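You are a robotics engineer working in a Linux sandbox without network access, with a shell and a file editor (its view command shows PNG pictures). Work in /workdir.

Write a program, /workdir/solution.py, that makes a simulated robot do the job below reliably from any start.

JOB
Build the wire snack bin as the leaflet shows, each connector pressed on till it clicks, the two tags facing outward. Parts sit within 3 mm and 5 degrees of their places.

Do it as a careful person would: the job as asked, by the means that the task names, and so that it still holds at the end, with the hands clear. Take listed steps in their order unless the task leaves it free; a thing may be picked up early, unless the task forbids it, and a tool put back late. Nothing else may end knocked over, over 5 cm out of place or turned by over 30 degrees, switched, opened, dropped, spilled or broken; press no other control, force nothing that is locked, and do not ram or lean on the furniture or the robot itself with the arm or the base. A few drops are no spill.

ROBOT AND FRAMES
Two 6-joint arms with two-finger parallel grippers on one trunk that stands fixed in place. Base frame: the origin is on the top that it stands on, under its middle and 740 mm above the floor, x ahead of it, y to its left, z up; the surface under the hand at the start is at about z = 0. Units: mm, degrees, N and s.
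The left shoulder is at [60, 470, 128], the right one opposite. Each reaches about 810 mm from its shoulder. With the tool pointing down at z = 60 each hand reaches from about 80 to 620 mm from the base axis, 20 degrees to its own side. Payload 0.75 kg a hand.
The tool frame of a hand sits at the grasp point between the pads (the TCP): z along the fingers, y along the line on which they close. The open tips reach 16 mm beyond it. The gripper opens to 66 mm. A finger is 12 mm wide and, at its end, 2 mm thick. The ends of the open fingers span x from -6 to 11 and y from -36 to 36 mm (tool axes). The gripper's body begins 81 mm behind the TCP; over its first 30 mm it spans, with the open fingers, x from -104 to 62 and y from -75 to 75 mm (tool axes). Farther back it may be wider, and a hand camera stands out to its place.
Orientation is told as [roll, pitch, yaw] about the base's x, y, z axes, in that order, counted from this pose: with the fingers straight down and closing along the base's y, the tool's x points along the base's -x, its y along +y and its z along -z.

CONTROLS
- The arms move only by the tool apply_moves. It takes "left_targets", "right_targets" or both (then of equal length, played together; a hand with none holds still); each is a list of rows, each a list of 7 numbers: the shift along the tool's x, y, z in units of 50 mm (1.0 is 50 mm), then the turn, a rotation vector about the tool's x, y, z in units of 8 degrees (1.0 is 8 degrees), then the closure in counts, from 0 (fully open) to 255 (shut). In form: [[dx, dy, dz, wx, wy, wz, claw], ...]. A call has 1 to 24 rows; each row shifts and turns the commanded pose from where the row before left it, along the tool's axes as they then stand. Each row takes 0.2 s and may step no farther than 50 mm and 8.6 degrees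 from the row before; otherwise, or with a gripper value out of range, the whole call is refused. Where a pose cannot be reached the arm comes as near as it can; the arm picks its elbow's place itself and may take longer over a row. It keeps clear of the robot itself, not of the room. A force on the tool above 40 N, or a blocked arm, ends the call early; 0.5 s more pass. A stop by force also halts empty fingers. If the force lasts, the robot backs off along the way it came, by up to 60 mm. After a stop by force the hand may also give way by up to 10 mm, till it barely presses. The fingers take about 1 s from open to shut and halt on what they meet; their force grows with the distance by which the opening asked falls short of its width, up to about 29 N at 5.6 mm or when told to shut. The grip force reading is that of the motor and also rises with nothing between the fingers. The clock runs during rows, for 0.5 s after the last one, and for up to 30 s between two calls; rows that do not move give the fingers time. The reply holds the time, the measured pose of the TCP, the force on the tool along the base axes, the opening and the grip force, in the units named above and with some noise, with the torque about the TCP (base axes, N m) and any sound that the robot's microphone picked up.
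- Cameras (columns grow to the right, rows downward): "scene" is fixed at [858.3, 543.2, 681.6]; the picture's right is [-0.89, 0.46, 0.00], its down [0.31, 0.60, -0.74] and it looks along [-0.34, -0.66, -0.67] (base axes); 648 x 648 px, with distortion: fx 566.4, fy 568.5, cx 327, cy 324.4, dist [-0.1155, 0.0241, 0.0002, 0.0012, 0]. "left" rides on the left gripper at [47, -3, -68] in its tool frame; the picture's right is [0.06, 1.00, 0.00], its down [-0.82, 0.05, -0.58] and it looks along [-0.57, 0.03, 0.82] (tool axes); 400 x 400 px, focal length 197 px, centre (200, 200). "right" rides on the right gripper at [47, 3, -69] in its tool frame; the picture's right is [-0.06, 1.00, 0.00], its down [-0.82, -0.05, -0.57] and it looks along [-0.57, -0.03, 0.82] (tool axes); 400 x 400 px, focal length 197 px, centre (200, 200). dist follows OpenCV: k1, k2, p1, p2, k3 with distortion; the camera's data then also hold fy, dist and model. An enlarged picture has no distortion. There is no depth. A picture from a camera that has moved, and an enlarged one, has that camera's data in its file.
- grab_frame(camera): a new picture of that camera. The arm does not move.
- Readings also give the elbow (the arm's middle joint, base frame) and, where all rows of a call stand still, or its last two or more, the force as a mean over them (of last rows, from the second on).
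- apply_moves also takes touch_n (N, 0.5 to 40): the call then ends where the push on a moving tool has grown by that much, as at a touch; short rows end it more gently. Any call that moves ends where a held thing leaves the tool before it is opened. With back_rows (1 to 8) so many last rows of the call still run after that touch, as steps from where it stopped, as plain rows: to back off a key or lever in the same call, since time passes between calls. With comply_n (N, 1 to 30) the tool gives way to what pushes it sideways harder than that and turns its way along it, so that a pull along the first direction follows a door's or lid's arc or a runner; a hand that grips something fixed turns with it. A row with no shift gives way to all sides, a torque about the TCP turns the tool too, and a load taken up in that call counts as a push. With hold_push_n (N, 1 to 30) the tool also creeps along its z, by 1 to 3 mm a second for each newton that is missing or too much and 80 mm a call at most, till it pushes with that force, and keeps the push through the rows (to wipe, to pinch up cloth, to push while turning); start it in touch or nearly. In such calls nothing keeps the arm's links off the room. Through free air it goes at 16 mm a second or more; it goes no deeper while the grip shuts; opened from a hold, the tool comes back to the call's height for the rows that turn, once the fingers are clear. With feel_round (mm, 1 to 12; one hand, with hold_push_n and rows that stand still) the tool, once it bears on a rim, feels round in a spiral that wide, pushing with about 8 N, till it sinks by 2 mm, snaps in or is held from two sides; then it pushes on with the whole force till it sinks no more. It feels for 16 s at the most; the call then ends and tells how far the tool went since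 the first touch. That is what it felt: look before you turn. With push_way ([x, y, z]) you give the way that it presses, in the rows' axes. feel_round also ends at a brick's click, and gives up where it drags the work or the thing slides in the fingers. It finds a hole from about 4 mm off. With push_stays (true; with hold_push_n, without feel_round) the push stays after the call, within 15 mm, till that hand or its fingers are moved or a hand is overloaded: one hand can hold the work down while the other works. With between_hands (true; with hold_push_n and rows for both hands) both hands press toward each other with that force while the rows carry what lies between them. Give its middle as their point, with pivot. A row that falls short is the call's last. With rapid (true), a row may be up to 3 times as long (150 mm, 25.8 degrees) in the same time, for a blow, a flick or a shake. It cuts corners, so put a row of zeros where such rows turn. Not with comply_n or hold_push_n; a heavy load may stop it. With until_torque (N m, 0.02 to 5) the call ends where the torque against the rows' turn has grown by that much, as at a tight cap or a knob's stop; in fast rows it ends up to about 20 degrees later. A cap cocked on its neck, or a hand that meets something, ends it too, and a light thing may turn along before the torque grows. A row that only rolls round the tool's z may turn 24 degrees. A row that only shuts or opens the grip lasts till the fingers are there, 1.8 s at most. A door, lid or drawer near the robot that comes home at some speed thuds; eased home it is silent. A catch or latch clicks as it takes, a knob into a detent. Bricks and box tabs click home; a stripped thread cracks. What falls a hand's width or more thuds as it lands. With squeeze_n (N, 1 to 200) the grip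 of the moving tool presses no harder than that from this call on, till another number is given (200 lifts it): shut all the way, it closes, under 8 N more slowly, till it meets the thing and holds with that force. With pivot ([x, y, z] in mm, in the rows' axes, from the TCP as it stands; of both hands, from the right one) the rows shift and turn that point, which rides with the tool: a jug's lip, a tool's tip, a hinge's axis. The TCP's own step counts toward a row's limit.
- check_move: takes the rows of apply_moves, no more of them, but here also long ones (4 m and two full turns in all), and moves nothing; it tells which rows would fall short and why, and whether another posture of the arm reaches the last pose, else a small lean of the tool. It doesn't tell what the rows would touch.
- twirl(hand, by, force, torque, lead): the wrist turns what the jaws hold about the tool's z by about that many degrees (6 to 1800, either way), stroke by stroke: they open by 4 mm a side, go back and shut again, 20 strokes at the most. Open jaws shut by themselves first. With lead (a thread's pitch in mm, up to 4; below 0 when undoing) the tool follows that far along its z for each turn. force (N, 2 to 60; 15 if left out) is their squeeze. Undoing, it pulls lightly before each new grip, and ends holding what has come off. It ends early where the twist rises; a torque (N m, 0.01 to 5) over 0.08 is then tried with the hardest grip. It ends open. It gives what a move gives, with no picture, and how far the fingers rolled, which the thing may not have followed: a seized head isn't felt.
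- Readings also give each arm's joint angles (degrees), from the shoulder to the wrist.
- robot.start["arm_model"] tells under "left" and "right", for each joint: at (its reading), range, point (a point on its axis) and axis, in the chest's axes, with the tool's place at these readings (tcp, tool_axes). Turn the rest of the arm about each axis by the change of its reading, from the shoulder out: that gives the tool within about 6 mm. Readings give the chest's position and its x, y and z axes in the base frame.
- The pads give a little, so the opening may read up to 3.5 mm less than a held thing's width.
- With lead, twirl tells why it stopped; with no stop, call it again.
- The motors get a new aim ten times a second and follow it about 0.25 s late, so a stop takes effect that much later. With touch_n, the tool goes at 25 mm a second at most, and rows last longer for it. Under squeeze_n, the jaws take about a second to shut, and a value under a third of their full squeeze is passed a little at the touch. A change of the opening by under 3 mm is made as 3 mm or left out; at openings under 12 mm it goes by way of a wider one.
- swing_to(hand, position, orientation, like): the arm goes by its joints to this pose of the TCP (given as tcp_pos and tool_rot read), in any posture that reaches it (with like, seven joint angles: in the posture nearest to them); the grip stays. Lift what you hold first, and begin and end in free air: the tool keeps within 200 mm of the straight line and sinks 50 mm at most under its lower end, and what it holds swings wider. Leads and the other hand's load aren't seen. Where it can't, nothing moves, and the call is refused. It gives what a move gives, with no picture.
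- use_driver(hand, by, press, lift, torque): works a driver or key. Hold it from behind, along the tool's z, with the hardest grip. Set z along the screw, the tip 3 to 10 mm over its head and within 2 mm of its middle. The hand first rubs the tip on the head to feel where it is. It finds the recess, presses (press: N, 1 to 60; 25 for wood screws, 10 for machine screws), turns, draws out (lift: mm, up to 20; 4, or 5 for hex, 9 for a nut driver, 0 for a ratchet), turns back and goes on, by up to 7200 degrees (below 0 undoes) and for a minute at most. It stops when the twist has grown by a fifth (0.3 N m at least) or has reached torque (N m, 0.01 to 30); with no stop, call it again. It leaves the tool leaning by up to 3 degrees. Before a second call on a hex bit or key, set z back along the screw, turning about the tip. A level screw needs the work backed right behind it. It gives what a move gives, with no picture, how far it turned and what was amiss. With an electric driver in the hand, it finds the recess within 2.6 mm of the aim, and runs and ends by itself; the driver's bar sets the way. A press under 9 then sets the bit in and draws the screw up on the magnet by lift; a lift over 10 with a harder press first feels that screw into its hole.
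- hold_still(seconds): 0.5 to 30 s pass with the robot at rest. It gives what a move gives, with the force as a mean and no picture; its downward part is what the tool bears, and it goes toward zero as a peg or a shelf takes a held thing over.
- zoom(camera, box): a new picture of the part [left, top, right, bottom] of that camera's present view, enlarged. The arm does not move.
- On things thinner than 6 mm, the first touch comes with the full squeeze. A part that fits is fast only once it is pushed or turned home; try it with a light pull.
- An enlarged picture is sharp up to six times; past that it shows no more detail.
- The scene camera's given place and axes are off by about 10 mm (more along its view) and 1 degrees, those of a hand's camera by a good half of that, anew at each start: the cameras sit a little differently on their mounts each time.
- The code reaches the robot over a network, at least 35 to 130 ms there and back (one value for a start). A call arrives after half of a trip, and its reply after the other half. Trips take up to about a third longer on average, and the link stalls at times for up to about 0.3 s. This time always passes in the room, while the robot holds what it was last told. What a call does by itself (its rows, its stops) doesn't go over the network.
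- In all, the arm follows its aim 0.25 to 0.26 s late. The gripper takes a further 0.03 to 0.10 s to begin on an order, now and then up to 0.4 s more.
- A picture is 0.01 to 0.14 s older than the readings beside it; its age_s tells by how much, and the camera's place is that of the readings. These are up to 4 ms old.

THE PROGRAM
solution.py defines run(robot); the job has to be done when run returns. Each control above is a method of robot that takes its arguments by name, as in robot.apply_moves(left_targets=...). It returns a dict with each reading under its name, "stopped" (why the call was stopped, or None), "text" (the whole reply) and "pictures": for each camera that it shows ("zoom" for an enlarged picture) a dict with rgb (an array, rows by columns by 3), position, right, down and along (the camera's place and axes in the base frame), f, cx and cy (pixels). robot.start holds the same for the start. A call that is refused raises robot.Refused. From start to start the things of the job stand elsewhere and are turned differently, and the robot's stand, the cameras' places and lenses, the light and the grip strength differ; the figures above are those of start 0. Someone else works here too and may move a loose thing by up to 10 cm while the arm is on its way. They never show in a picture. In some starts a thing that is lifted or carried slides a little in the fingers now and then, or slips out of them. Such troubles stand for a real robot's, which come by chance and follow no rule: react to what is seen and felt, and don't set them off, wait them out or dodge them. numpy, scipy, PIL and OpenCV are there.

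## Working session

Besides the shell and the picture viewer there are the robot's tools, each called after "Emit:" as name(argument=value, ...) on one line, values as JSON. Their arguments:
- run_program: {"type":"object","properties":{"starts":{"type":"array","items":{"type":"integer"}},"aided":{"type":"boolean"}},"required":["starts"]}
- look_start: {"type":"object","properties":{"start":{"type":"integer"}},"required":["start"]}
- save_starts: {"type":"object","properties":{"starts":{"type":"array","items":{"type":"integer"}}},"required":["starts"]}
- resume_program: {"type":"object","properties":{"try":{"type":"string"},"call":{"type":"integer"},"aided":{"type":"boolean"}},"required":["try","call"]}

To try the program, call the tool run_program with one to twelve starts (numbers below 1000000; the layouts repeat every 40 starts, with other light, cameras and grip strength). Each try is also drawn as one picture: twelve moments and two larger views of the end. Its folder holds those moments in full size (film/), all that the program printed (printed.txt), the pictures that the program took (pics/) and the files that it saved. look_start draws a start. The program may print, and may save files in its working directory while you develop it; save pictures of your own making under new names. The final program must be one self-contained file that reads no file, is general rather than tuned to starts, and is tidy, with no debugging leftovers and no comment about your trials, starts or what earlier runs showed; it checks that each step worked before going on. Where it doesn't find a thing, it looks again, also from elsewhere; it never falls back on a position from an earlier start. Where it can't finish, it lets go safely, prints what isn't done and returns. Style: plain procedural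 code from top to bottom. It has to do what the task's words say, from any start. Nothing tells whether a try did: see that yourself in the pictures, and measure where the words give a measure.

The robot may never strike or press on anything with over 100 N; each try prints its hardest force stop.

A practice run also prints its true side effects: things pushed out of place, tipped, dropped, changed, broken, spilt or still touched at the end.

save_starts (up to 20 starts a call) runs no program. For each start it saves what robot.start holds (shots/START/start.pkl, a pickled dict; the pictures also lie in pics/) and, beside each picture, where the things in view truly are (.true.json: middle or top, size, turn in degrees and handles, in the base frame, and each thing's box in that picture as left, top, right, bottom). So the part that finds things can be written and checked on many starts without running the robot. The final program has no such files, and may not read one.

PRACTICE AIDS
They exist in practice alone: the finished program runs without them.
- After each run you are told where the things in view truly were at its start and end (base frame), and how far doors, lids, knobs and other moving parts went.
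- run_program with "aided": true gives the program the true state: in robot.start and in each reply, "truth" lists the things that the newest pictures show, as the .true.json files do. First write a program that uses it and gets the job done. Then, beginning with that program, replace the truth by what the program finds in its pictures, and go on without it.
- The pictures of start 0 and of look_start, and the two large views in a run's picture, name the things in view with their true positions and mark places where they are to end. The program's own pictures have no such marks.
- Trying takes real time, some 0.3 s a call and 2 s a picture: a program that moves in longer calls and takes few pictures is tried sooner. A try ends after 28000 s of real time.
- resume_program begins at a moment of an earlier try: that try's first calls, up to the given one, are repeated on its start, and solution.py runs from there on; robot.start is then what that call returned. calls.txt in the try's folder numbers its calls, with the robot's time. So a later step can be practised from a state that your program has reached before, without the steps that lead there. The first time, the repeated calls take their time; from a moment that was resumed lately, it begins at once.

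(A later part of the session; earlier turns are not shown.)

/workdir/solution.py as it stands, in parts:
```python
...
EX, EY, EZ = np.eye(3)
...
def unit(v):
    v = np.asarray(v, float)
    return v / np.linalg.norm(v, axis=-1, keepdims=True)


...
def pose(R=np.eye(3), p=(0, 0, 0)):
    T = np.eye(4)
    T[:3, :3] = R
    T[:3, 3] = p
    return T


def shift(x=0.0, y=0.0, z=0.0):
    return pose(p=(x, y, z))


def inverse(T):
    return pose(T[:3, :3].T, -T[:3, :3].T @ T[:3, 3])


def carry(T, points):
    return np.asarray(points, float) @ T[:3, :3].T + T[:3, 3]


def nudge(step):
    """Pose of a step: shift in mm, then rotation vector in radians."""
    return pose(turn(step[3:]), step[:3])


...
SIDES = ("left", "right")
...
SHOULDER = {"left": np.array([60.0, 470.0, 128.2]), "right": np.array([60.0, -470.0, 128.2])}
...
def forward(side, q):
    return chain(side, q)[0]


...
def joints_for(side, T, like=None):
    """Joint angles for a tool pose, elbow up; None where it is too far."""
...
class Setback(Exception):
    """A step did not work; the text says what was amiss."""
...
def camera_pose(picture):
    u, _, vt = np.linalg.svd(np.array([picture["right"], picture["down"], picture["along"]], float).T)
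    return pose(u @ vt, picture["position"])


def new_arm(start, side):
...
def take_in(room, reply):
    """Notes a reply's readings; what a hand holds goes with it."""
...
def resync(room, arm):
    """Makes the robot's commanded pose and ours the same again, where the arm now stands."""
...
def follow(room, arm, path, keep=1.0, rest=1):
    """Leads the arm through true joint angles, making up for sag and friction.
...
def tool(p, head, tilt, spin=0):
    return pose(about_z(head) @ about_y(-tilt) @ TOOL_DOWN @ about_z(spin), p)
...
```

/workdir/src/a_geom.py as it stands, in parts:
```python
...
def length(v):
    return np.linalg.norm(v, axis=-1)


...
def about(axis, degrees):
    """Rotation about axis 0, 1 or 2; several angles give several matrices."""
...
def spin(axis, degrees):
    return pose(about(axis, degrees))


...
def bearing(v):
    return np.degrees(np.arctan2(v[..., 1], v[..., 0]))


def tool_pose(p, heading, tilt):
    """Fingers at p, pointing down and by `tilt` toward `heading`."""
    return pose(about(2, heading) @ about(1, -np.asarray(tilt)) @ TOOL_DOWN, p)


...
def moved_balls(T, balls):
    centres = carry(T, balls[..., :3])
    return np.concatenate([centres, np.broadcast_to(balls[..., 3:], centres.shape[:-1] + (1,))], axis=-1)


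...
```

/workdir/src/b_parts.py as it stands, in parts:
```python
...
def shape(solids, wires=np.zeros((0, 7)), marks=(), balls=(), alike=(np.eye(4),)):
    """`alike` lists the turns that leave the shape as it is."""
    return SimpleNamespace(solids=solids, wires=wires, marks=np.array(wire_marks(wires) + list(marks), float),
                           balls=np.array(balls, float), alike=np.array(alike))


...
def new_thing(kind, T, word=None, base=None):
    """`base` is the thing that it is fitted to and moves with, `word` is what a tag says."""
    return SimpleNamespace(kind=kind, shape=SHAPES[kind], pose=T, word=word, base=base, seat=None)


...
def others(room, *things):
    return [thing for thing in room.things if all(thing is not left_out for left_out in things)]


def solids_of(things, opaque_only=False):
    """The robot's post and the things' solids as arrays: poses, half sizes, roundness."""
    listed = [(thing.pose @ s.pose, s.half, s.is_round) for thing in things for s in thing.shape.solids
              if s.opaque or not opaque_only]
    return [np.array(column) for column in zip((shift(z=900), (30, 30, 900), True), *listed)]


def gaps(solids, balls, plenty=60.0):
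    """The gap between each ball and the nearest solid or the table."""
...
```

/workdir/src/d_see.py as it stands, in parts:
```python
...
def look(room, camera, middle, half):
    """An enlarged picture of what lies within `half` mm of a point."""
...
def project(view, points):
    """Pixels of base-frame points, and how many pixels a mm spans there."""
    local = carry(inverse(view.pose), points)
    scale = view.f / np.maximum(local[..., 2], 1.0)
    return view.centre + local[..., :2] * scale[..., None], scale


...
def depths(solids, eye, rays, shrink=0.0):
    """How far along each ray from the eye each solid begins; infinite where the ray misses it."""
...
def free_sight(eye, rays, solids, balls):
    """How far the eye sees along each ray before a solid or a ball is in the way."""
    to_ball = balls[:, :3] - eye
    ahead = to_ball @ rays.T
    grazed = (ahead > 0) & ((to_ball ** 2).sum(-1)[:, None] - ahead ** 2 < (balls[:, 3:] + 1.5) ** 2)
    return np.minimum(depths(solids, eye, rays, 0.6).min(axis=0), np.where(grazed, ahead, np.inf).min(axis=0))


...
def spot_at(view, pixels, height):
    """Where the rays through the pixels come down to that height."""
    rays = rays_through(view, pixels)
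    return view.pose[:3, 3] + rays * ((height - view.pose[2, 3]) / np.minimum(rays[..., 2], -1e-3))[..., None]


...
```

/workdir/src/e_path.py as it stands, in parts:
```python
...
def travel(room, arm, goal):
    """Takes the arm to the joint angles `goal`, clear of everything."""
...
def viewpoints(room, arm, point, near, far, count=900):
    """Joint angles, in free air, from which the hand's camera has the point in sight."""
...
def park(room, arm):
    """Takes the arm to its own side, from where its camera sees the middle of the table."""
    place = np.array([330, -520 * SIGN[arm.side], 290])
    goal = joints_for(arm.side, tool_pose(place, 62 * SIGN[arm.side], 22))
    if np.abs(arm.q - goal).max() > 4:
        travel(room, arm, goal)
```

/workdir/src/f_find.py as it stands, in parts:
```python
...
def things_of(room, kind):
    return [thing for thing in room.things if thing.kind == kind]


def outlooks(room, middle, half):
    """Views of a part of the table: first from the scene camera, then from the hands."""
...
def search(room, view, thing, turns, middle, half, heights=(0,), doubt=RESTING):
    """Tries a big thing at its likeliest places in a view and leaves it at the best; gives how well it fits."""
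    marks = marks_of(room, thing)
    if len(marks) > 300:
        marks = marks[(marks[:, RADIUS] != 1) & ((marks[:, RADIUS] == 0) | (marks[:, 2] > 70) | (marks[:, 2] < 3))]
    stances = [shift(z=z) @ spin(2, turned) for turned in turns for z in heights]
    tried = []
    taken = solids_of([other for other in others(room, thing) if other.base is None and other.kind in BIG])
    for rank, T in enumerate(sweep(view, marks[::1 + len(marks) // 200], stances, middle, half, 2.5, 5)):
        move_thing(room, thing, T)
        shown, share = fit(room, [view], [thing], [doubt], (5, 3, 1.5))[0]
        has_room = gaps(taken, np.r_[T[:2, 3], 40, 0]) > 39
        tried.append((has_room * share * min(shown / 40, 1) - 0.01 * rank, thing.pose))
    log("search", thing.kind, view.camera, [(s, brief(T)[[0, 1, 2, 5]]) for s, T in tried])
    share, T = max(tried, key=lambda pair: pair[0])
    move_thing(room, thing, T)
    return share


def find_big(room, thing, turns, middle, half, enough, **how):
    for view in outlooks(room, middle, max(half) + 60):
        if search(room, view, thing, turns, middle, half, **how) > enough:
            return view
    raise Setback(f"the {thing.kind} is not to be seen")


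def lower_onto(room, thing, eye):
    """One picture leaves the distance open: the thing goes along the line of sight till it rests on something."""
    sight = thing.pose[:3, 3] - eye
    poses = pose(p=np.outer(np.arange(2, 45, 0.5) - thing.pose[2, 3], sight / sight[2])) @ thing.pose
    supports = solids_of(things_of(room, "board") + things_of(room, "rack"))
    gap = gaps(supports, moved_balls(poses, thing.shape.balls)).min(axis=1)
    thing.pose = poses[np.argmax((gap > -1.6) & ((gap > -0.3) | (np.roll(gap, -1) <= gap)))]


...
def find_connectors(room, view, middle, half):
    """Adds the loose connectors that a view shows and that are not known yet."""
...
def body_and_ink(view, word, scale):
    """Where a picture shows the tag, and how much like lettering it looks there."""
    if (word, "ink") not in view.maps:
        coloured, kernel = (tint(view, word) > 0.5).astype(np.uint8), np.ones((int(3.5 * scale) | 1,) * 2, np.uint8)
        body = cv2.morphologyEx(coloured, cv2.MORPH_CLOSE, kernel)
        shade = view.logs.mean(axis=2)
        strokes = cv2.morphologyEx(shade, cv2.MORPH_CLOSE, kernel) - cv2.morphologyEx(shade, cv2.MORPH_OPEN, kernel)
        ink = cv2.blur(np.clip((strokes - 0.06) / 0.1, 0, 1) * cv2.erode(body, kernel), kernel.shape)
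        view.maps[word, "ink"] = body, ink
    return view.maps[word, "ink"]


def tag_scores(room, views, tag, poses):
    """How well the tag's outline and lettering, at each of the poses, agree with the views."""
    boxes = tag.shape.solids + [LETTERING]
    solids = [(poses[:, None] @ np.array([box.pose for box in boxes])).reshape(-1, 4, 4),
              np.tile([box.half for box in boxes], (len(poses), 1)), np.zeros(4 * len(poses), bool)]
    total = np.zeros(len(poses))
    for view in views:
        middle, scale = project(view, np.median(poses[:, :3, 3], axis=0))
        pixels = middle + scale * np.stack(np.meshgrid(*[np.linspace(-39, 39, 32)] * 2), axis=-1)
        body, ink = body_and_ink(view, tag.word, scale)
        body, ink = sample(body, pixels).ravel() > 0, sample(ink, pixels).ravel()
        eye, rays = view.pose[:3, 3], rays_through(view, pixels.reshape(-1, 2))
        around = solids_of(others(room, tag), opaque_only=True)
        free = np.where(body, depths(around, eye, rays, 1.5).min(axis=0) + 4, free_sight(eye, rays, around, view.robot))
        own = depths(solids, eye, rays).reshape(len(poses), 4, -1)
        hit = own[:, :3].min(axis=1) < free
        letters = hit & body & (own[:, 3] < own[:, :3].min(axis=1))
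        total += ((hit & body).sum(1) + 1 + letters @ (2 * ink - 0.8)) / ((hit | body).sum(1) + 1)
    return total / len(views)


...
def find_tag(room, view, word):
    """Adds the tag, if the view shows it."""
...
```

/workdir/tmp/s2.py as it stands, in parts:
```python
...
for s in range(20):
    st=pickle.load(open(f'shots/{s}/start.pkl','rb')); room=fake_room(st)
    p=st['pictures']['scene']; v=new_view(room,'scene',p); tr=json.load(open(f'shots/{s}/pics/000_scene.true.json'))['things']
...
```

View /workdir/tmp/a.png

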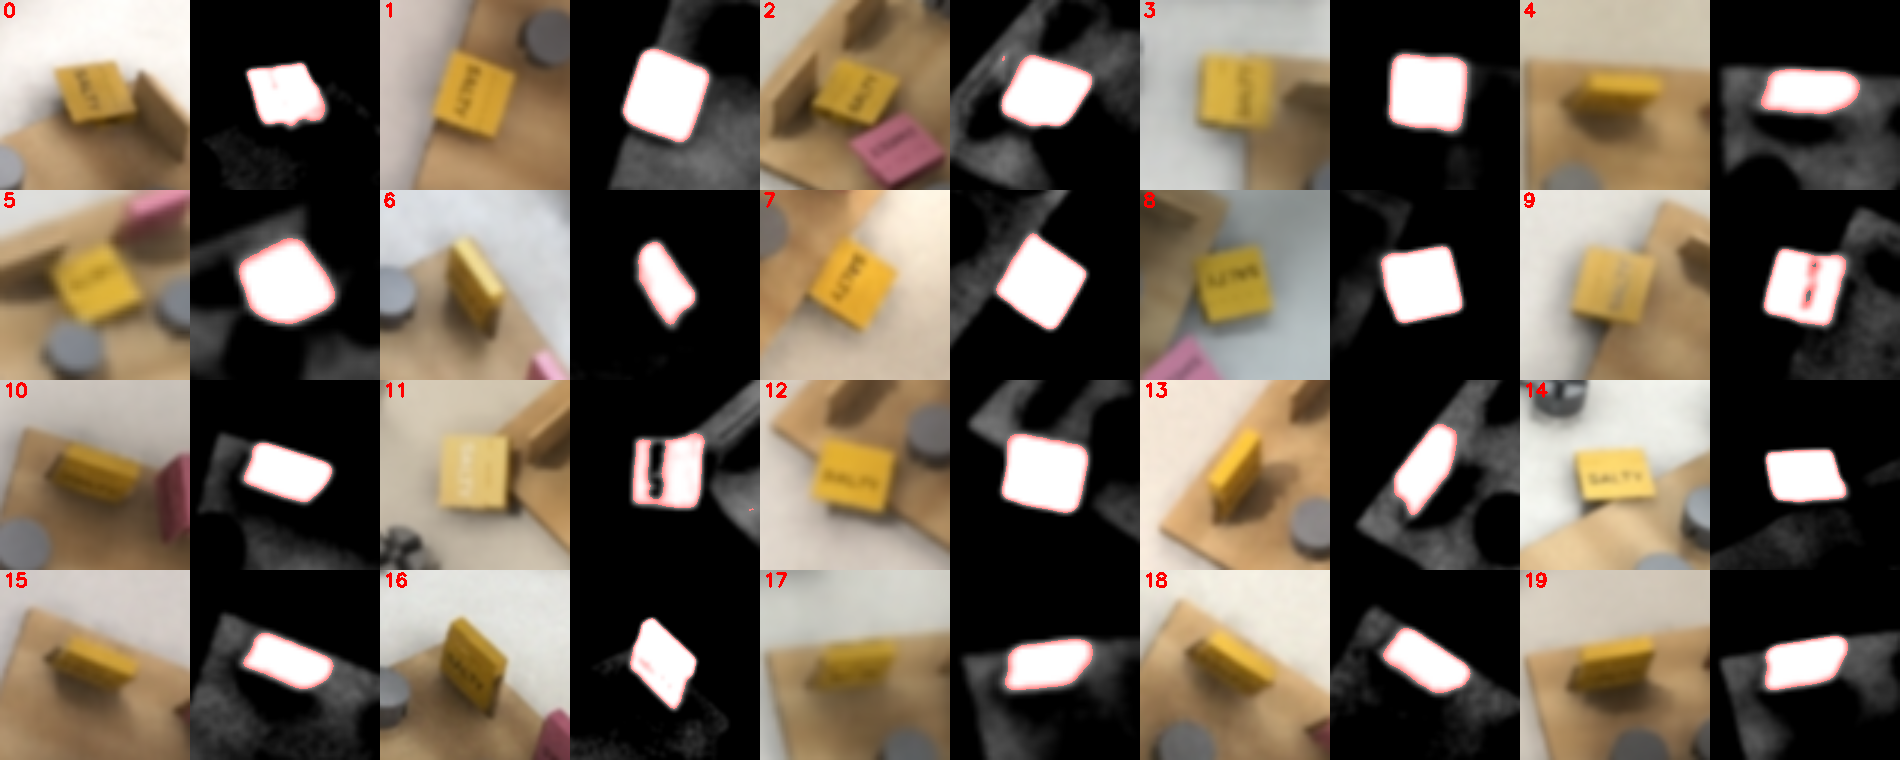

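```bash
cd /workdir && python3 - <<'EOF'
import pickle,numpy as np
print(np.ptp([pickle.load(open(f'shots/{s}/start.pkl','rb'))['chest position'] for s in range(20)],axis=0))
p='src/f_find.py'; s=open(p).read()
s=s.replace("""        tried.append((has_room * share * min(shown / 40, 1) - 0.01 * rank, thing.pose))
    log("search", thing.kind, view.camera, [(s, brief(T)[[0, 1, 2, 5]]) for s, T in tried])
    share, T = max(tried, key=lambda pair: pair[0])
""","""        tried.append((has_room * shown * share ** 2 * (1 - 0.04 * rank), share * min(shown / 40, 1), thing.pose))
    log("search", thing.kind, view.camera, [(round(n), s, brief(T)[[0, 1, 2, 5]]) for n, s, T in tried[:3]])
    _, share, T = max(tried, key=lambda each: each[0])
""")
s=s.replace("""        body = cv2.morphologyEx(coloured, cv2.MORPH_CLOSE, kernel)
""","""        body = cv2.morphologyEx(coloured, cv2.MORPH_CLOSE, kernel, iterations=3)
""")
s=s.replace("""        around = solids_of(others(room, tag), opaque_only=True)
        free = np.where(body, depths(around, eye, rays, 1.5).min(axis=0) + 4, free_sight(eye, rays, around, view.robot))
""","""        free = np.where(body, np.inf, free_sight(eye, rays, solids_of(others(room, tag), opaque_only=True), view.robot))
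""")
s=s.replace("""    supports = solids_of(things_of(room, "board") + things_of(room, "rack"))
    gap = gaps(supports, moved_balls(poses, thing.shape.balls)).min(axis=1)
    thing.pose = poses[np.argmax((gap > -1.6) & ((gap > -0.3) | (np.roll(gap, -1) <= gap)))]
""","""    supports = solids_of(things_of(room, "board") + things_of(room, "rack"))
    supports = [column[supports[0][:, 2, 3] < BOARD_TOP] for column in supports]
    thing.pose = poses[np.argmax(gaps(supports, moved_balls(poses, thing.shape.balls)).min(axis=1) > -0.7)]
""")
open(p,'w').write(s)
EOF
cat > src/g_survey.py <<'EOF'

# ------------------------------------------------------------------ taking stock and calibrating


def add_thing(room, kind, T=np.eye(4), base=None):
    room.things.append(new_thing(kind, T, base=base))
    return room.things[-1]


def level_scene(room, view, things):
    """Corrects the scene camera's height and tilt by things that stand on the table."""
    if view.camera == "scene":
        view.doubt = np.array([12, 12, 16, 1, 1, 1])
        fit(room, [view], things, [RESTING] * len(things), (5, 3, 1.5))
        room.scene_pose = view.pose


def survey(room):
    """Clears the view and finds the floor, the rack of grids, the leaflet and the board."""
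    for arm in room.arms.values():
        resync(room, arm)
        place = np.r_[arm.tool[:2, 3], 340]
        raised = joints_for(arm.side, tool_pose(place, bearing(place - SHOULDER[arm.side]), 35), arm.q)
        follow(room, arm, [np.r_[raised[:5], arm.q[5]]] if np.isfinite(raised).all() else [], keep=0)
        park(room, arm)
    room.floor = add_thing(room, "floor")
    view = find_big(room, room.floor, np.arange(0, 180, 2), WORK_MIDDLE, WORK_HALF, 0.8, doubt=(30, 30, 30, 2, 2, 8))
    room.floor.pose = pose(about(2, bearing(room.floor.pose[:3, 0])),
                           spot_at(view, project(view, room.floor.pose[:3, 3])[0], 0))
    level_scene(room, view, [room.floor])
    room.rack = add_thing(room, "rack")
    for slot in RACK_SLOTS:
        add_thing(room, "grid", slot, room.rack)
    view = find_big(room, room.rack, np.arange(-90, 90, 2), WORK_MIDDLE, WORK_HALF, 0.7)
    level_scene(room, view, [room.floor, room.rack])
    find_big(room, add_thing(room, "leaflet"), np.arange(-45, 45), np.array([280, 30, 100]), (160, 400), 0.5,
             doubt=(15, 15, 2, 0.3, 2, 5))
    find_big(room, add_thing(room, "board"), np.arange(0, 360, 2), WORK_MIDDLE, WORK_HALF, 0.2)


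def solve_calibration(room, sightings, first_floor):
    """Finds the joints' offsets, the cameras' mounts and the floor's place that explain all sightings of it."""
    feet = np.c_[FEET, np.zeros(len(FEET))]
    doubt = np.array([20, 20, 1.5] + [1.5, 1.5, 1.5, 3, 3, 3, 5, 5, 5, 0.5, 0.5, 0.5] * 2)

    def unpack(x):
        return (shift(x[0], x[1]) @ first_floor @ spin(2, x[2]),
                {side: (own[:6], room.arms[side].told_mount @ nudge(own[6:] * TO_RADIANS))
                 for side, own in zip(SIDES, x[3:].reshape(2, 12))})

    def errors(x):
        floor, arms = unpack(x)
        listed = [0.8 * x / doubt]
        for side, reading, seen in sightings:
            expected = carry(inverse(forward(side, reading + arms[side][0]) @ arms[side][1]) @ floor, feet)
            listed.append(((unit(expected) - unit(carry(seen, feet))) * length(expected)[:, None]).ravel())
        return np.concatenate(listed)

    solution = least_squares(errors, room.calibration, loss="soft_l1", f_scale=1.5, x_scale=doubt, ftol=1e-5)
    room.calibration = solution.x
    floor, arms = unpack(solution.x)
    for side, arm in room.arms.items():
        arm.q = arm.q - arm.offset + arms[side][0]
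        arm.offset, arm.mount = arms[side]
        arm.tool = forward(side, arm.q)
    change = floor @ inverse(room.floor.pose)
    room.scene_pose = change @ room.scene_pose
    for thing in room.things:
        thing.pose = change @ thing.pose
    return np.sqrt((solution.fun[len(doubt):].reshape(len(sightings), -1) ** 2).mean(axis=1))


def calibrate(room):
    """Each hand's camera looks at the floor from postures as unlike each other as may be."""
    sightings, floor, first_floor = [], room.floor, room.floor.pose
    for arm in room.arms.values():
        options = viewpoints(room, arm, floor.pose[:3, 3], 200, 430, 3000)
        visited, seen_before = [], len(sightings)
        while len(sightings) < seen_before + 9:
            if len(visited) == min(15, len(options)):
                raise Setback(f"the {arm.side} hand's camera does not find the floor")
            novelty = cdist(options * [2, 1.5, 1.5, 1, 1, 0.6], np.array(visited or [arm.q]) * [2, 1.5, 1.5, 1, 1, 0.6])
            visited.append(options[np.argmax(novelty.min(axis=1)) if visited else np.argmin(novelty)])
            travel(room, arm, visited[-1])
            known = floor.pose
            view = look(room, arm.side, known[:3, 3], 190)
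            share = search(room, view, floor, bearing(known[:3, 0]) + np.arange(-8, 9, 2), known[:3, 3], (55, 55),
                           heights=(-16, -8, 0, 8, 16), doubt=(30, 30, 30, 5, 5, 8))
            seen, floor.pose = inverse(view.taken_at) @ floor.pose, known
            if share > 0.88:
                sightings.append((arm.side, arm.q - arm.offset, seen))
                misfit = solve_calibration(room, sightings, first_floor)
                log("calibration", arm.side, misfit * 10, brief(floor.pose))
        park(room, arm)
    log("calibrated", room.calibration)


def find_small_things(room):
    """Looks for the connectors and tags that are not known, first round the board, then all over."""
    areas = [(things_of(room, "board")[0].pose[:3, 3], 210)]
    areas += [(WORK_MIDDLE + y * EY, 240) for y in (0, -380, 380)]
    views = [(outlooks(room, middle, half), middle, half) for middle, half in areas]
    for _, (outlook, middle, half) in itertools.product(range(3), views):
        words = [word for word in TAG_SEATS if all(tag.word != word for tag in things_of(room, "tag"))]
        if not words and len(things_of(room, "connector")) == 6:
            return
        view = next(outlook, None)
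        if view is not None and len(things_of(room, "connector")) < 6:
            find_connectors(room, view, middle, (half, half))
        for word in words if view is not None else ():
            find_tag(room, view, word)


def new_room(robot):
    start = robot.start
    room = SimpleNamespace(robot=robot, arms={side: new_arm(start, side) for side in SIDES}, lenses=start["pictures"],
                           scene_pose=camera_pose(start["pictures"]["scene"]), white={}, calibration=np.zeros(27),
                           things=[], floor=None, rack=None, clicks=0, margin=45.0, unrest=0.0,
                           chance=np.random.default_rng(0))
    take_in(room, start)
    return room
EOF
cat > exp/devlog.py <<'EOF'

# ---- development logging
import pickle, time as _time, os as _os, traceback as _tb, base64 as _b64
LOG = []
_logf = open('log.txt', 'w')
_t0 = _time.time()
def _fmt(x):
    if isinstance(x, np.ndarray): return np.round(x, 1).tolist() if x.dtype.kind == 'f' else x.tolist()
    if isinstance(x, (float, np.floating)): return round(float(x), 2)
    if isinstance(x, (list, tuple)): return [_fmt(y) for y in x]
    return x
def log(*a):
    print(f'[{len(LOG)-1}|{_time.time()-_t0:.0f}|{_time.process_time():.0f}]', *[_fmt(x) for x in a], file=_logf, flush=True)
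def brief(T):
    return np.round(np.r_[T[:3, 3], Rotation.from_matrix(T[:3, :3]).as_euler('xyz', degrees=True)], 1)
class Logged:
    def __init__(self, robot):
        self.r = robot; self.start = robot.start; self.Refused = robot.Refused
        LOG.append(('start', {}, self.strip(robot.start)))
    def strip(self, r):
        d = {k: v for k, v in r.items() if k not in ('pictures', 'text')}
        d['text'] = ''
        d['pictures'] = {c: {k: v for k, v in p.items() if k != 'rgb'} for c, p in r.get('pictures', {}).items()}
        return d
    def __getattr__(self, name):
        f = getattr(self.r, name)
        def call(**k):
            try: r = f(**k)
            except self.Refused as e:
                log('REFUSED', name, str(e)); raise
            LOG.append((name, k, self.strip(r)))
            if name not in ('zoom', 'grab_frame'):
                x = [l for l in r['text'].split('\n') if l and not l.startswith(('time', 'left_', 'right_', 'chest', 'left joints allow', 'right joints allow'))]
                if x: log('  TEXT', name, x)
            return r
        return call
def save_log():
    pickle.dump(LOG, open('log.pkl', 'wb'))
def checkpoint(room, name=''):
    """Saves the room, so that a try can be resumed from here."""
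    d = {k: v for k, v in vars(room).items() if k not in ('robot', 'lenses')}
    shapes = [t.shape for t in room.things]
    for t in room.things: t.shape = None
    pickle.dump(d, open(f'room_{len(LOG)-1:04d}.pkl', 'wb'))
    for t, s in zip(room.things, shapes): t.shape = s
    log('CHECKPOINT', name)
def true_of(thing):
    """The truth nearest to a thing, from the newest picture (aided runs only)."""
    for l in LOG[::-1]:
        if l[2].get('truth') and l[2]['pictures']:
            ts = [t for t in l[2]['truth'] if thing.kind in t['name']]
            if not ts: return None
            t = min(ts, key=lambda t: np.linalg.norm(t['centre'] - thing.pose[:3, 3]))
            return ['off', thing.pose[:3, 3] - t['centre'], 'yaw', bearing(thing.pose[:3, 0]), t['yaw'], 'tilt', np.degrees(np.arccos(min(1, thing.pose[2, 2]))), t['tilt']]
EOF
cat > exp/e10.py <<'EOF'

def run(robot):
    room = new_room(Logged(robot))
    try:
        survey(room); checkpoint(room, 'surveyed')
        calibrate(room); room.margin = 22
        find_small_things(room)
        for t in room.things:
            if t.kind in ('floor', 'connector', 'tag'): log(t.kind, t.word, true_of(t))
        checkpoint(room, 'calibrated')
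    except Exception:
        log(_tb.format_exc())
    finally:
        save_log()
EOF
cat src/*.py exp/devlog.py exp/e10.py > solution.py; python3 -c "
import os; os.chdir('tmp'); exec(open('../solution.py').read())"; rm -f tmp/a.png; python3 tmp/s1.py 9 10 11 17 | grep 'leaflet\|    tag'
```

```text
[0.3 0.4 0.3]
search leaflet scene [[123, 0.88, [279.1, 91.6, 3.5, -4.4]], [52, 0.58, [272.3, -9.7, -3.3, -4.5]], [85, 0.81, [286.6, 192.2, 3.3, -4.2]]]
    tag [-1.3  0.4 -5.5] 91 90.0 5 0
    tag [ 0.3 -0.4  5.5] 101 -172.0 103 107
search leaflet scene [[112, 0.84, [345.7, -39.7, 4.8, 0.3]], [75, 0.7, [344.5, 60.9, 4.8, 0.5]], [95, 0.91, [347.1, -140.0, 5.1, 0.1]]]
    tag [ 0.9  1.  -0.5] 22 21.0 3 3
    tag [-2.9  1.7 -6.5] 91 91.0 0 0
search leaflet scene [[124, 0.88, [264.8, -7.7, 3.2, -3.6]], [85, 0.75, [271.5, 92.8, 3.7, -3.5]], [71, 0.71, [258.2, -108.4, 2.9, -3.7]]]
    tag [-0.8  4.4 -6.5] 90 90.0 1 0
    tag [0.2 2.2 3.5] 134 -46.0 93 78
search leaflet scene [[104, 0.81, [318.0, 111.0, 3.2, -4.6]], [93, 0.86, [326.3, 211.2, 3.2, -4.5]], [47, 0.56, [307.4, 11.8, -3.3, -4.7]]]
    tag [-2.4  1.3  0.5] 96 95.0 88 90
    tag [-4.5  3.5 -6. ] 90 90.0 1 0
```

Emit:
run_program(starts=[0,4,8,9,11,14], aided=true)

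```text
start 0: the program ran to its end; ended at 20 s after 11 calls; force stops 0; side effects: none; picture: runs/015_start0/film.png
truly, at the start (base frame, mm): wire bin floor middle [519.0, -90.0, 10.0], turned -112.0 degrees; wire grid middle [632.0, -361.0, 67.0], turned 88.0 degrees; wire grid middle [595.0, -360.0, 67.0], turned 88.0 degrees; wire grid middle [558.0, -358.0, 67.0], turned 88.0 degrees; wire grid middle [521.0, -357.0, 67.0], turned 88.0 degrees; wire grid middle [484.0, -355.0, 67.0], turned 88.0 degrees; wire grid middle [447.0, -354.0, 67.0], turned 88.0 degrees; wire grid middle [410.0, -352.0, 67.0], turned 88.0 degrees; sweet tag middle [425.0, 255.0, 36.0], turned 90.0 degrees; salty tag middle [444.0, 123.0, 14.0], turned 73.0 degrees; slotted connector middle [678.0, 118.0, 10.0], turned 148.0 degrees; slotted connector middle [666.0, 268.0, 16.0], turned -68.0 degrees; slotted connector middle [594.0, 137.0, 19.0], turned 58.0 degrees; slotted connector middle [563.0, 269.0, 19.0], turned -129.0 degrees; slotted connector middle [537.0, 150.0, 19.0], turned -177.0 degrees; slotted connector middle [469.0, 224.0, 19.0], turned -132.0 degrees
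truly, at the end (base frame, mm): wire bin floor middle [519.0, -90.0, 10.0], turned -112.0 degrees; wire grid middle [632.0, -361.0, 67.0], turned 88.0 degrees; wire grid middle [595.0, -360.0, 67.0], turned 88.0 degrees; wire grid middle [558.0, -358.0, 67.0], turned 88.0 degrees; wire grid middle [521.0, -357.0, 67.0], turned 88.0 degrees; wire grid middle [484.0, -355.0, 67.0], turned 88.0 degrees; wire grid middle [447.0, -354.0, 67.0], turned 88.0 degrees; wire grid middle [410.0, -352.0, 67.0], turned 88.0 degrees; sweet tag middle [425.0, 255.0, 36.0], turned 90.0 degrees; salty tag middle [444.0, 123.0, 14.0], turned 73.0 degrees; slotted connector middle [678.0, 118.0, 10.0], turned 148.0 degrees; slotted connector middle [666.0, 268.0, 16.0], turned -68.0 degrees; slotted connector middle [594.0, 137.0, 19.0], turned 58.0 degrees; slotted connector middle [563.0, 269.0, 19.0], turned -129.0 degrees; slotted connector middle [537.0, 150.0, 19.0], turned -177.0 degrees; slotted connector middle [469.0, 224.0, 19.0], turned -132.0 degrees

start 4: the program ran to its end; ended at 42 s after 21 calls; force stops 0; side effects: none; picture: runs/015_start4/film.png
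truly, at the start (base frame, mm): wire bin floor middle [440.0, 185.0, 10.0], turned -2.0 degrees; wire grid middle [590.0, -91.0, 67.0], turned 107.0 degrees; wire grid middle [554.0, -102.0, 67.0], turned 107.0 degrees; wire grid middle [519.0, -112.0, 67.0], turned 107.0 degrees; wire grid middle [484.0, -123.0, 67.0], turned 107.0 degrees; wire grid middle [448.0, -133.0, 67.0], turned 107.0 degrees; wire grid middle [413.0, -144.0, 67.0], turned 107.0 degrees; wire grid middle [377.0, -155.0, 67.0], turned 107.0 degrees; sweet tag middle [375.0, 455.0, 36.0], turned 90.0 degrees; salty tag middle [375.0, 365.0, 36.0], turned 90.0 degrees; slotted connector middle [599.0, 339.0, 19.0], turned 11.0 degrees; slotted connector middle [612.0, 419.0, 17.0], turned 35.0 degrees; slotted connector middle [538.0, 361.0, 19.0], turned -97.0 degrees; slotted connector middle [505.0, 450.0, 19.0], turned 165.0 degrees; slotted connector middle [436.0, 342.0, 19.0], turned 169.0 degrees; slotted connector middle [435.0, 450.0, 19.0], turned -145.0 degrees
truly, at the end (base frame, mm): wire bin floor middle [440.0, 185.0, 10.0], turned -2.0 degrees; wire grid middle [590.0, -91.0, 67.0], turned 107.0 degrees; wire grid middle [554.0, -102.0, 67.0], turned 107.0 degrees; wire grid middle [519.0, -112.0, 67.0], turned 107.0 degrees; wire grid middle [484.0, -123.0, 67.0], turned 107.0 degrees; wire grid middle [448.0, -133.0, 67.0], turned 107.0 degrees; wire grid middle [413.0, -144.0, 67.0], turned 107.0 degrees; wire grid middle [377.0, -155.0, 67.0], turned 107.0 degrees; sweet tag middle [375.0, 455.0, 36.0], turned 90.0 degrees; salty tag middle [375.0, 365.0, 36.0], turned 90.0 degrees; slotted connector middle [599.0, 339.0, 19.0], turned 11.0 degrees; slotted connector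 middle [612.0, 419.0, 17.0], turned 35.0 degrees; slotted connector middle [538.0, 361.0, 19.0], turned -97.0 degrees; slotted connector middle [505.0, 450.0, 19.0], turned 165.0 degrees; slotted connector middle [436.0, 342.0, 19.0], turned 169.0 degrees; slotted connector middle [435.0, 450.0, 19.0], turned -145.0 degrees

start 8: the program ran to its end; ended at 23 s after 13 calls; force stops 0; side effects: none; picture: runs/015_start8/film.png
truly, at the start (base frame, mm): wire bin floor middle [572.0, 91.0, 10.0], turned 90.0 degrees; wire grid middle [639.0, -191.0, 67.0], turned 106.0 degrees; wire grid middle [604.0, -202.0, 67.0], turned 106.0 degrees; wire grid middle [568.0, -212.0, 67.0], turned 106.0 degrees; wire grid middle [533.0, -223.0, 67.0], turned 106.0 degrees; wire grid middle [497.0, -233.0, 67.0], turned 106.0 degrees; wire grid middle [462.0, -244.0, 67.0], turned 106.0 degrees; wire grid middle [426.0, -254.0, 67.0], turned 106.0 degrees; sweet tag middle [518.0, 464.0, 12.0], turned -27.0 degrees; salty tag middle [446.0, 475.0, 6.0], turned -55.0 degrees; slotted connector middle [642.0, 339.0, 19.0], turned 176.0 degrees; slotted connector middle [621.0, 395.0, 19.0], turned 112.0 degrees; slotted connector middle [556.0, 287.0, 19.0], turned 111.0 degrees; slotted connector middle [548.0, 376.0, 19.0], turned -158.0 degrees; slotted connector middle [493.0, 291.0, 19.0], turned -6.0 degrees; slotted connector middle [482.0, 401.0, 19.0], turned -148.0 degrees
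truly, at the end (base frame, mm): wire bin floor middle [572.0, 91.0, 10.0], turned 90.0 degrees; wire grid middle [639.0, -191.0, 67.0], turned 106.0 degrees; wire grid middle [604.0, -202.0, 67.0], turned 106.0 degrees; wire grid middle [568.0, -212.0, 67.0], turned 106.0 degrees; wire grid middle [533.0, -223.0, 67.0], turned 106.0 degrees; wire grid middle [497.0, -233.0, 67.0], turned 106.0 degrees; wire grid middle [462.0, -244.0, 67.0], turned 106.0 degrees; wire grid middle [426.0, -254.0, 67.0], turned 106.0 degrees; sweet tag middle [518.0, 464.0, 12.0], turned -27.0 degrees; slotted connector middle [642.0, 339.0, 19.0], turned 176.0 degrees; slotted connector middle [621.0, 395.0, 19.0], turned 112.0 degrees; slotted connector middle [556.0, 287.0, 19.0], turned 111.0 degrees; slotted connector middle [548.0, 376.0, 19.0], turned -158.0 degrees; slotted connector middle [493.0, 291.0, 19.0], turned -6.0 degrees; slotted connector middle [482.0, 401.0, 19.0], turned -148.0 degrees; connector board middle [520.0, 360.0, 23.0], turned 87.0 degrees

start 9: the program ran to its end; ended at 30 s after 15 calls; force stops 0; side effects: none; picture: runs/015_start9/film.png
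truly, at the start (base frame, mm): wire bin floor middle [471.0, 11.0, 10.0], turned -173.0 degrees; wire grid middle [583.0, -197.0, 67.0], turned 100.0 degrees; wire grid middle [546.0, -203.0, 67.0], turned 100.0 degrees; wire grid middle [510.0, -210.0, 67.0], turned 100.0 degrees; wire grid middle [473.0, -216.0, 67.0], turned 100.0 degrees; wire grid middle [437.0, -223.0, 67.0], turned 100.0 degrees; wire grid middle [400.0, -229.0, 67.0], turned 100.0 degrees; wire grid middle [364.0, -235.0, 67.0], turned 100.0 degrees; sweet tag middle [375.0, 355.0, 36.0], turned 90.0 degrees; salty tag middle [415.0, 212.0, 12.0], turned -172.0 degrees; slotted connector middle [613.0, 252.0, 16.0], turned 112.0 degrees; slotted connector middle [613.0, 388.0, 16.0], turned 117.0 degrees; slotted connector middle [503.0, 227.0, 19.0], turned -100.0 degrees; slotted connector middle [501.0, 386.0, 19.0], turned 179.0 degrees; slotted connector middle [487.0, 293.0, 19.0], turned 46.0 degrees; slotted connector middle [415.0, 355.0, 19.0], turned -93.0 degrees
truly, at the end (base frame, mm): wire bin floor middle [471.0, 11.0, 10.0], turned -173.0 degrees; wire grid middle [583.0, -197.0, 67.0], turned 100.0 degrees; wire grid middle [546.0, -203.0, 67.0], turned 100.0 degrees; wire grid middle [510.0, -210.0, 67.0], turned 100.0 degrees; wire grid middle [473.0, -216.0, 67.0], turned 100.0 degrees; wire grid middle [437.0, -223.0, 67.0], turned 100.0 degrees; wire grid middle [400.0, -229.0, 67.0], turned 100.0 degrees; wire grid middle [364.0, -235.0, 67.0], turned 100.0 degrees; sweet tag middle [375.0, 355.0, 36.0], turned 90.0 degrees; salty tag middle [415.0, 212.0, 12.0], turned -172.0 degrees; slotted connector middle [613.0, 252.0, 16.0], turned 112.0 degrees; slotted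 connector middle [613.0, 388.0, 16.0], turned 117.0 degrees; slotted connector middle [503.0, 227.0, 19.0], turned -100.0 degrees; slotted connector middle [501.0, 386.0, 19.0], turned 179.0 degrees; slotted connector middle [487.0, 293.0, 19.0], turned 46.0 degrees; slotted connector middle [415.0, 355.0, 19.0], turned -93.0 degrees

start 11: the program ran to its end; ended at 20 s after 11 calls; force stops 0; side effects: none; picture: runs/015_start11/film.png
truly, at the start (base frame, mm): wire bin floor middle [469.0, 41.0, 10.0], turned -17.0 degrees; wire grid middle [590.0, -186.0, 67.0], turned 106.0 degrees; wire grid middle [555.0, -196.0, 67.0], turned 106.0 degrees; wire grid middle [519.0, -207.0, 67.0], turned 106.0 degrees; wire grid middle [483.0, -217.0, 67.0], turned 106.0 degrees; wire grid middle [448.0, -227.0, 67.0], turned 106.0 degrees; wire grid middle [412.0, -237.0, 67.0], turned 106.0 degrees; wire grid middle [377.0, -247.0, 67.0], turned 106.0 degrees; sweet tag middle [375.0, 355.0, 36.0], turned 90.0 degrees; salty tag middle [358.0, 210.0, 11.0], turned -46.0 degrees; slotted connector middle [529.0, 209.0, 16.0], turned 91.0 degrees; slotted connector middle [614.0, 385.0, 16.0], turned 107.0 degrees; slotted connector middle [505.0, 270.0, 19.0], turned 140.0 degrees; slotted connector middle [506.0, 366.0, 19.0], turned -157.0 degrees; slotted connector middle [441.0, 283.0, 19.0], turned -137.0 degrees; slotted connector middle [419.0, 354.0, 19.0], turned -129.0 degrees
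truly, at the end (base frame, mm): wire bin floor middle [469.0, 41.0, 10.0], turned -17.0 degrees; wire grid middle [590.0, -186.0, 67.0], turned 106.0 degrees; wire grid middle [555.0, -196.0, 67.0], turned 106.0 degrees; wire grid middle [519.0, -207.0, 67.0], turned 106.0 degrees; wire grid middle [483.0, -217.0, 67.0], turned 106.0 degrees; wire grid middle [448.0, -227.0, 67.0], turned 106.0 degrees; wire grid middle [412.0, -237.0, 67.0], turned 106.0 degrees; wire grid middle [377.0, -247.0, 67.0], turned 106.0 degrees; sweet tag middle [375.0, 355.0, 36.0], turned 90.0 degrees; salty tag middle [358.0, 210.0, 11.0], turned -46.0 degrees; slotted connector middle [529.0, 209.0, 16.0], turned 91.0 degrees; slotted connector middle [614.0, 385.0, 16.0], turned 107.0 degrees; slotted connector middle [505.0, 270.0, 19.0], turned 140.0 degrees; slotted connector middle [506.0, 366.0, 19.0], turned -157.0 degrees; slotted connector middle [441.0, 283.0, 19.0], turned -137.0 degrees; slotted connector middle [419.0, 354.0, 19.0], turned -129.0 degrees

start 14: the program ran to its end; ended at 20 s after 11 calls; force stops 0; side effects: none; picture: runs/015_start14/film.png
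truly, at the start (base frame, mm): wire bin floor middle [531.0, -108.0, 10.0], turned -46.0 degrees; wire grid middle [661.0, -386.0, 67.0], turned 85.0 degrees; wire grid middle [624.0, -383.0, 67.0], turned 85.0 degrees; wire grid middle [587.0, -379.0, 67.0], turned 85.0 degrees; wire grid middle [550.0, -376.0, 67.0], turned 85.0 degrees; wire grid middle [513.0, -372.0, 67.0], turned 85.0 degrees; wire grid middle [476.0, -368.0, 67.0], turned 85.0 degrees; wire grid middle [440.0, -365.0, 67.0], turned 85.0 degrees; sweet tag middle [425.0, 255.0, 36.0], turned 90.0 degrees; salty tag middle [507.0, 105.0, 6.0], turned 151.0 degrees; slotted connector middle [650.0, 170.0, 19.0], turned -69.0 degrees; slotted connector middle [398.0, 110.0, 16.0], turned 113.0 degrees; slotted connector middle [544.0, 194.0, 19.0], turned -3.0 degrees; slotted connector middle [572.0, 292.0, 19.0], turned 111.0 degrees; slotted connector middle [485.0, 170.0, 19.0], turned -170.0 degrees; slotted connector middle [473.0, 258.0, 19.0], turned 132.0 degrees
truly, at the end (base frame, mm): wire bin floor middle [531.0, -108.0, 10.0], turned -46.0 degrees; wire grid middle [661.0, -386.0, 67.0], turned 85.0 degrees; wire grid middle [624.0, -383.0, 67.0], turned 85.0 degrees; wire grid middle [587.0, -379.0, 67.0], turned 85.0 degrees; wire grid middle [550.0, -376.0, 67.0], turned 85.0 degrees; wire grid middle [513.0, -372.0, 67.0], turned 85.0 degrees; wire grid middle [476.0, -368.0, 67.0], turned 85.0 degrees; wire grid middle [440.0, -365.0, 67.0], turned 85.0 degrees; sweet tag middle [425.0, 255.0, 36.0], turned 90.0 degrees; salty tag middle [507.0, 105.0, 6.0], turned 151.0 degrees; slotted connector middle [650.0, 170.0, 19.0], turned -69.0 degrees; slotted connector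 middle [398.0, 110.0, 16.0], turned 113.0 degrees; slotted connector middle [544.0, 194.0, 19.0], turned -3.0 degrees; slotted connector middle [572.0, 292.0, 19.0], turned 111.0 degrees; slotted connector middle [485.0, 170.0, 19.0], turned -170.0 degrees; slotted connector middle [473.0, 258.0, 19.0], turned 132.0 degrees
```

```bash
cd /workdir && for s in 0 4 8 9 11 14; do echo "== $s"; grep -v "^ \|Traceback\|^$" runs/015_start$s/log.txt | cut -c1-170 | tail -n 4; done; grep search runs/015_start0/log.txt | cut -c1-200
```

```text
== 0
[10|23|7] CHECKPOINT surveyed
[10|23|7] travel left 1 spare 15.0 goal [24.5, 14.3, 92.2, 47.6, 40.4, -156.6] [512.7, 158.7, 192.0, 129.4, -0.1, 27.1]
[10|23|7] REFUSED apply_moves row 1 steps farther than a row can; nothing moved
Refused: row 1 steps farther than a row can; nothing moved
== 4
[20|40|9] calibration left [2.3, 2.6, 1.0, 2.4] [441.8, 183.9, 0.0, -0.0, -0.0, 177.6]
[20|40|9] travel left 1 spare 5.42 goal [-16.2, 33.7, 64.4, 55.9, 98.8, 144.1] [554.7, 443.7, 197.1, 123.5, -17.4, -10.6]
[20|40|9] REFUSED apply_moves row 1 steps farther than a row can; nothing moved
Refused: row 1 steps farther than a row can; nothing moved
== 8
[12|30|8] calibration left [0.3] [562.3, 90.9, 0.1, -0.0, 0.0, 89.5]
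[12|30|8] travel left 1 spare 8.15 goal [55.6, -10.3, 126.5, -82.4, 24.4, -109.3] [372.0, 159.1, 211.1, -141.2, -54.5, -72.9]
[12|30|8] REFUSED apply_moves row 1 steps farther than a row can; nothing moved
Refused: row 1 steps farther than a row can; nothing moved
== 9
[14|35|8] calibration left [0.6, 0.7] [467.2, 6.7, -0.1, 0.1, 0.0, 6.7]
[14|35|8] travel left 1 spare 8.77 goal [45.6, 16.8, 62.4, 9.4, 69.6, 150.9] [417.2, 61.2, 285.8, -172.6, -31.8, -76.0]
[14|35|8] REFUSED apply_moves row 1 steps farther than a row can; nothing moved
Refused: row 1 steps farther than a row can; nothing moved
== 11
[10|22|7] CHECKPOINT surveyed
[10|22|7] travel left 1 spare 15.0 goal [10.0, -8.8, 119.9, 49.5, 67.5, -24.8] [352.3, 276.1, 186.4, -135.4, 11.9, 169.6]
[10|23|7] REFUSED apply_moves row 8 steps farther than a row can; nothing moved
Refused: row 8 steps farther than a row can; nothing moved
== 14
[10|27|8] CHECKPOINT surveyed
[10|27|8] travel left 1 spare 15.0 goal [23.7, 14.4, 91.9, 47.3, 40.4, -156.1] [517.9, 164.8, 192.5, 129.5, -0.1, 28.1]
[10|28|8] REFUSED apply_moves row 1 steps farther than a row can; nothing moved
Refused: row 1 steps farther than a row can; nothing moved
[7|10|1] search floor scene [[215, 1.0, [523.1, -114.7, 6.8, 68.6]], [135, 0.81, [544.6, -121.4, 8.4, 68.6]], [131, 0.81, [501.7, -107.5, 5.7, 68.6]]]
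[8|14|3] search rack scene [[40, 0.87, [527.0, -378.5, 0.0, -2.0]], [18, 0.67, [563.4, -381.2, -0.0, -1.9]], [13, 0.43, [489.9, -377.8, 0.0, -1.9]]]
[9|19|5] search leaflet scene [[64, 0.63, [310.0, -45.5, -2.7, 12.6]], [10, 0.25, [232.6, -140.7, -1.0, 11.6]], [36, 0.49, [334.2, -141.7, -1.3, 12.3]]]
[10|23|7] search board scene [[37, 0.57, [526.9, 187.9, 0.1, 0.2]], [19, 0.43, [641.1, -206.7, 0.0, 178.4]], [0, 0.45, [643.8, -395.1, -0.1, -179.6]]]
```

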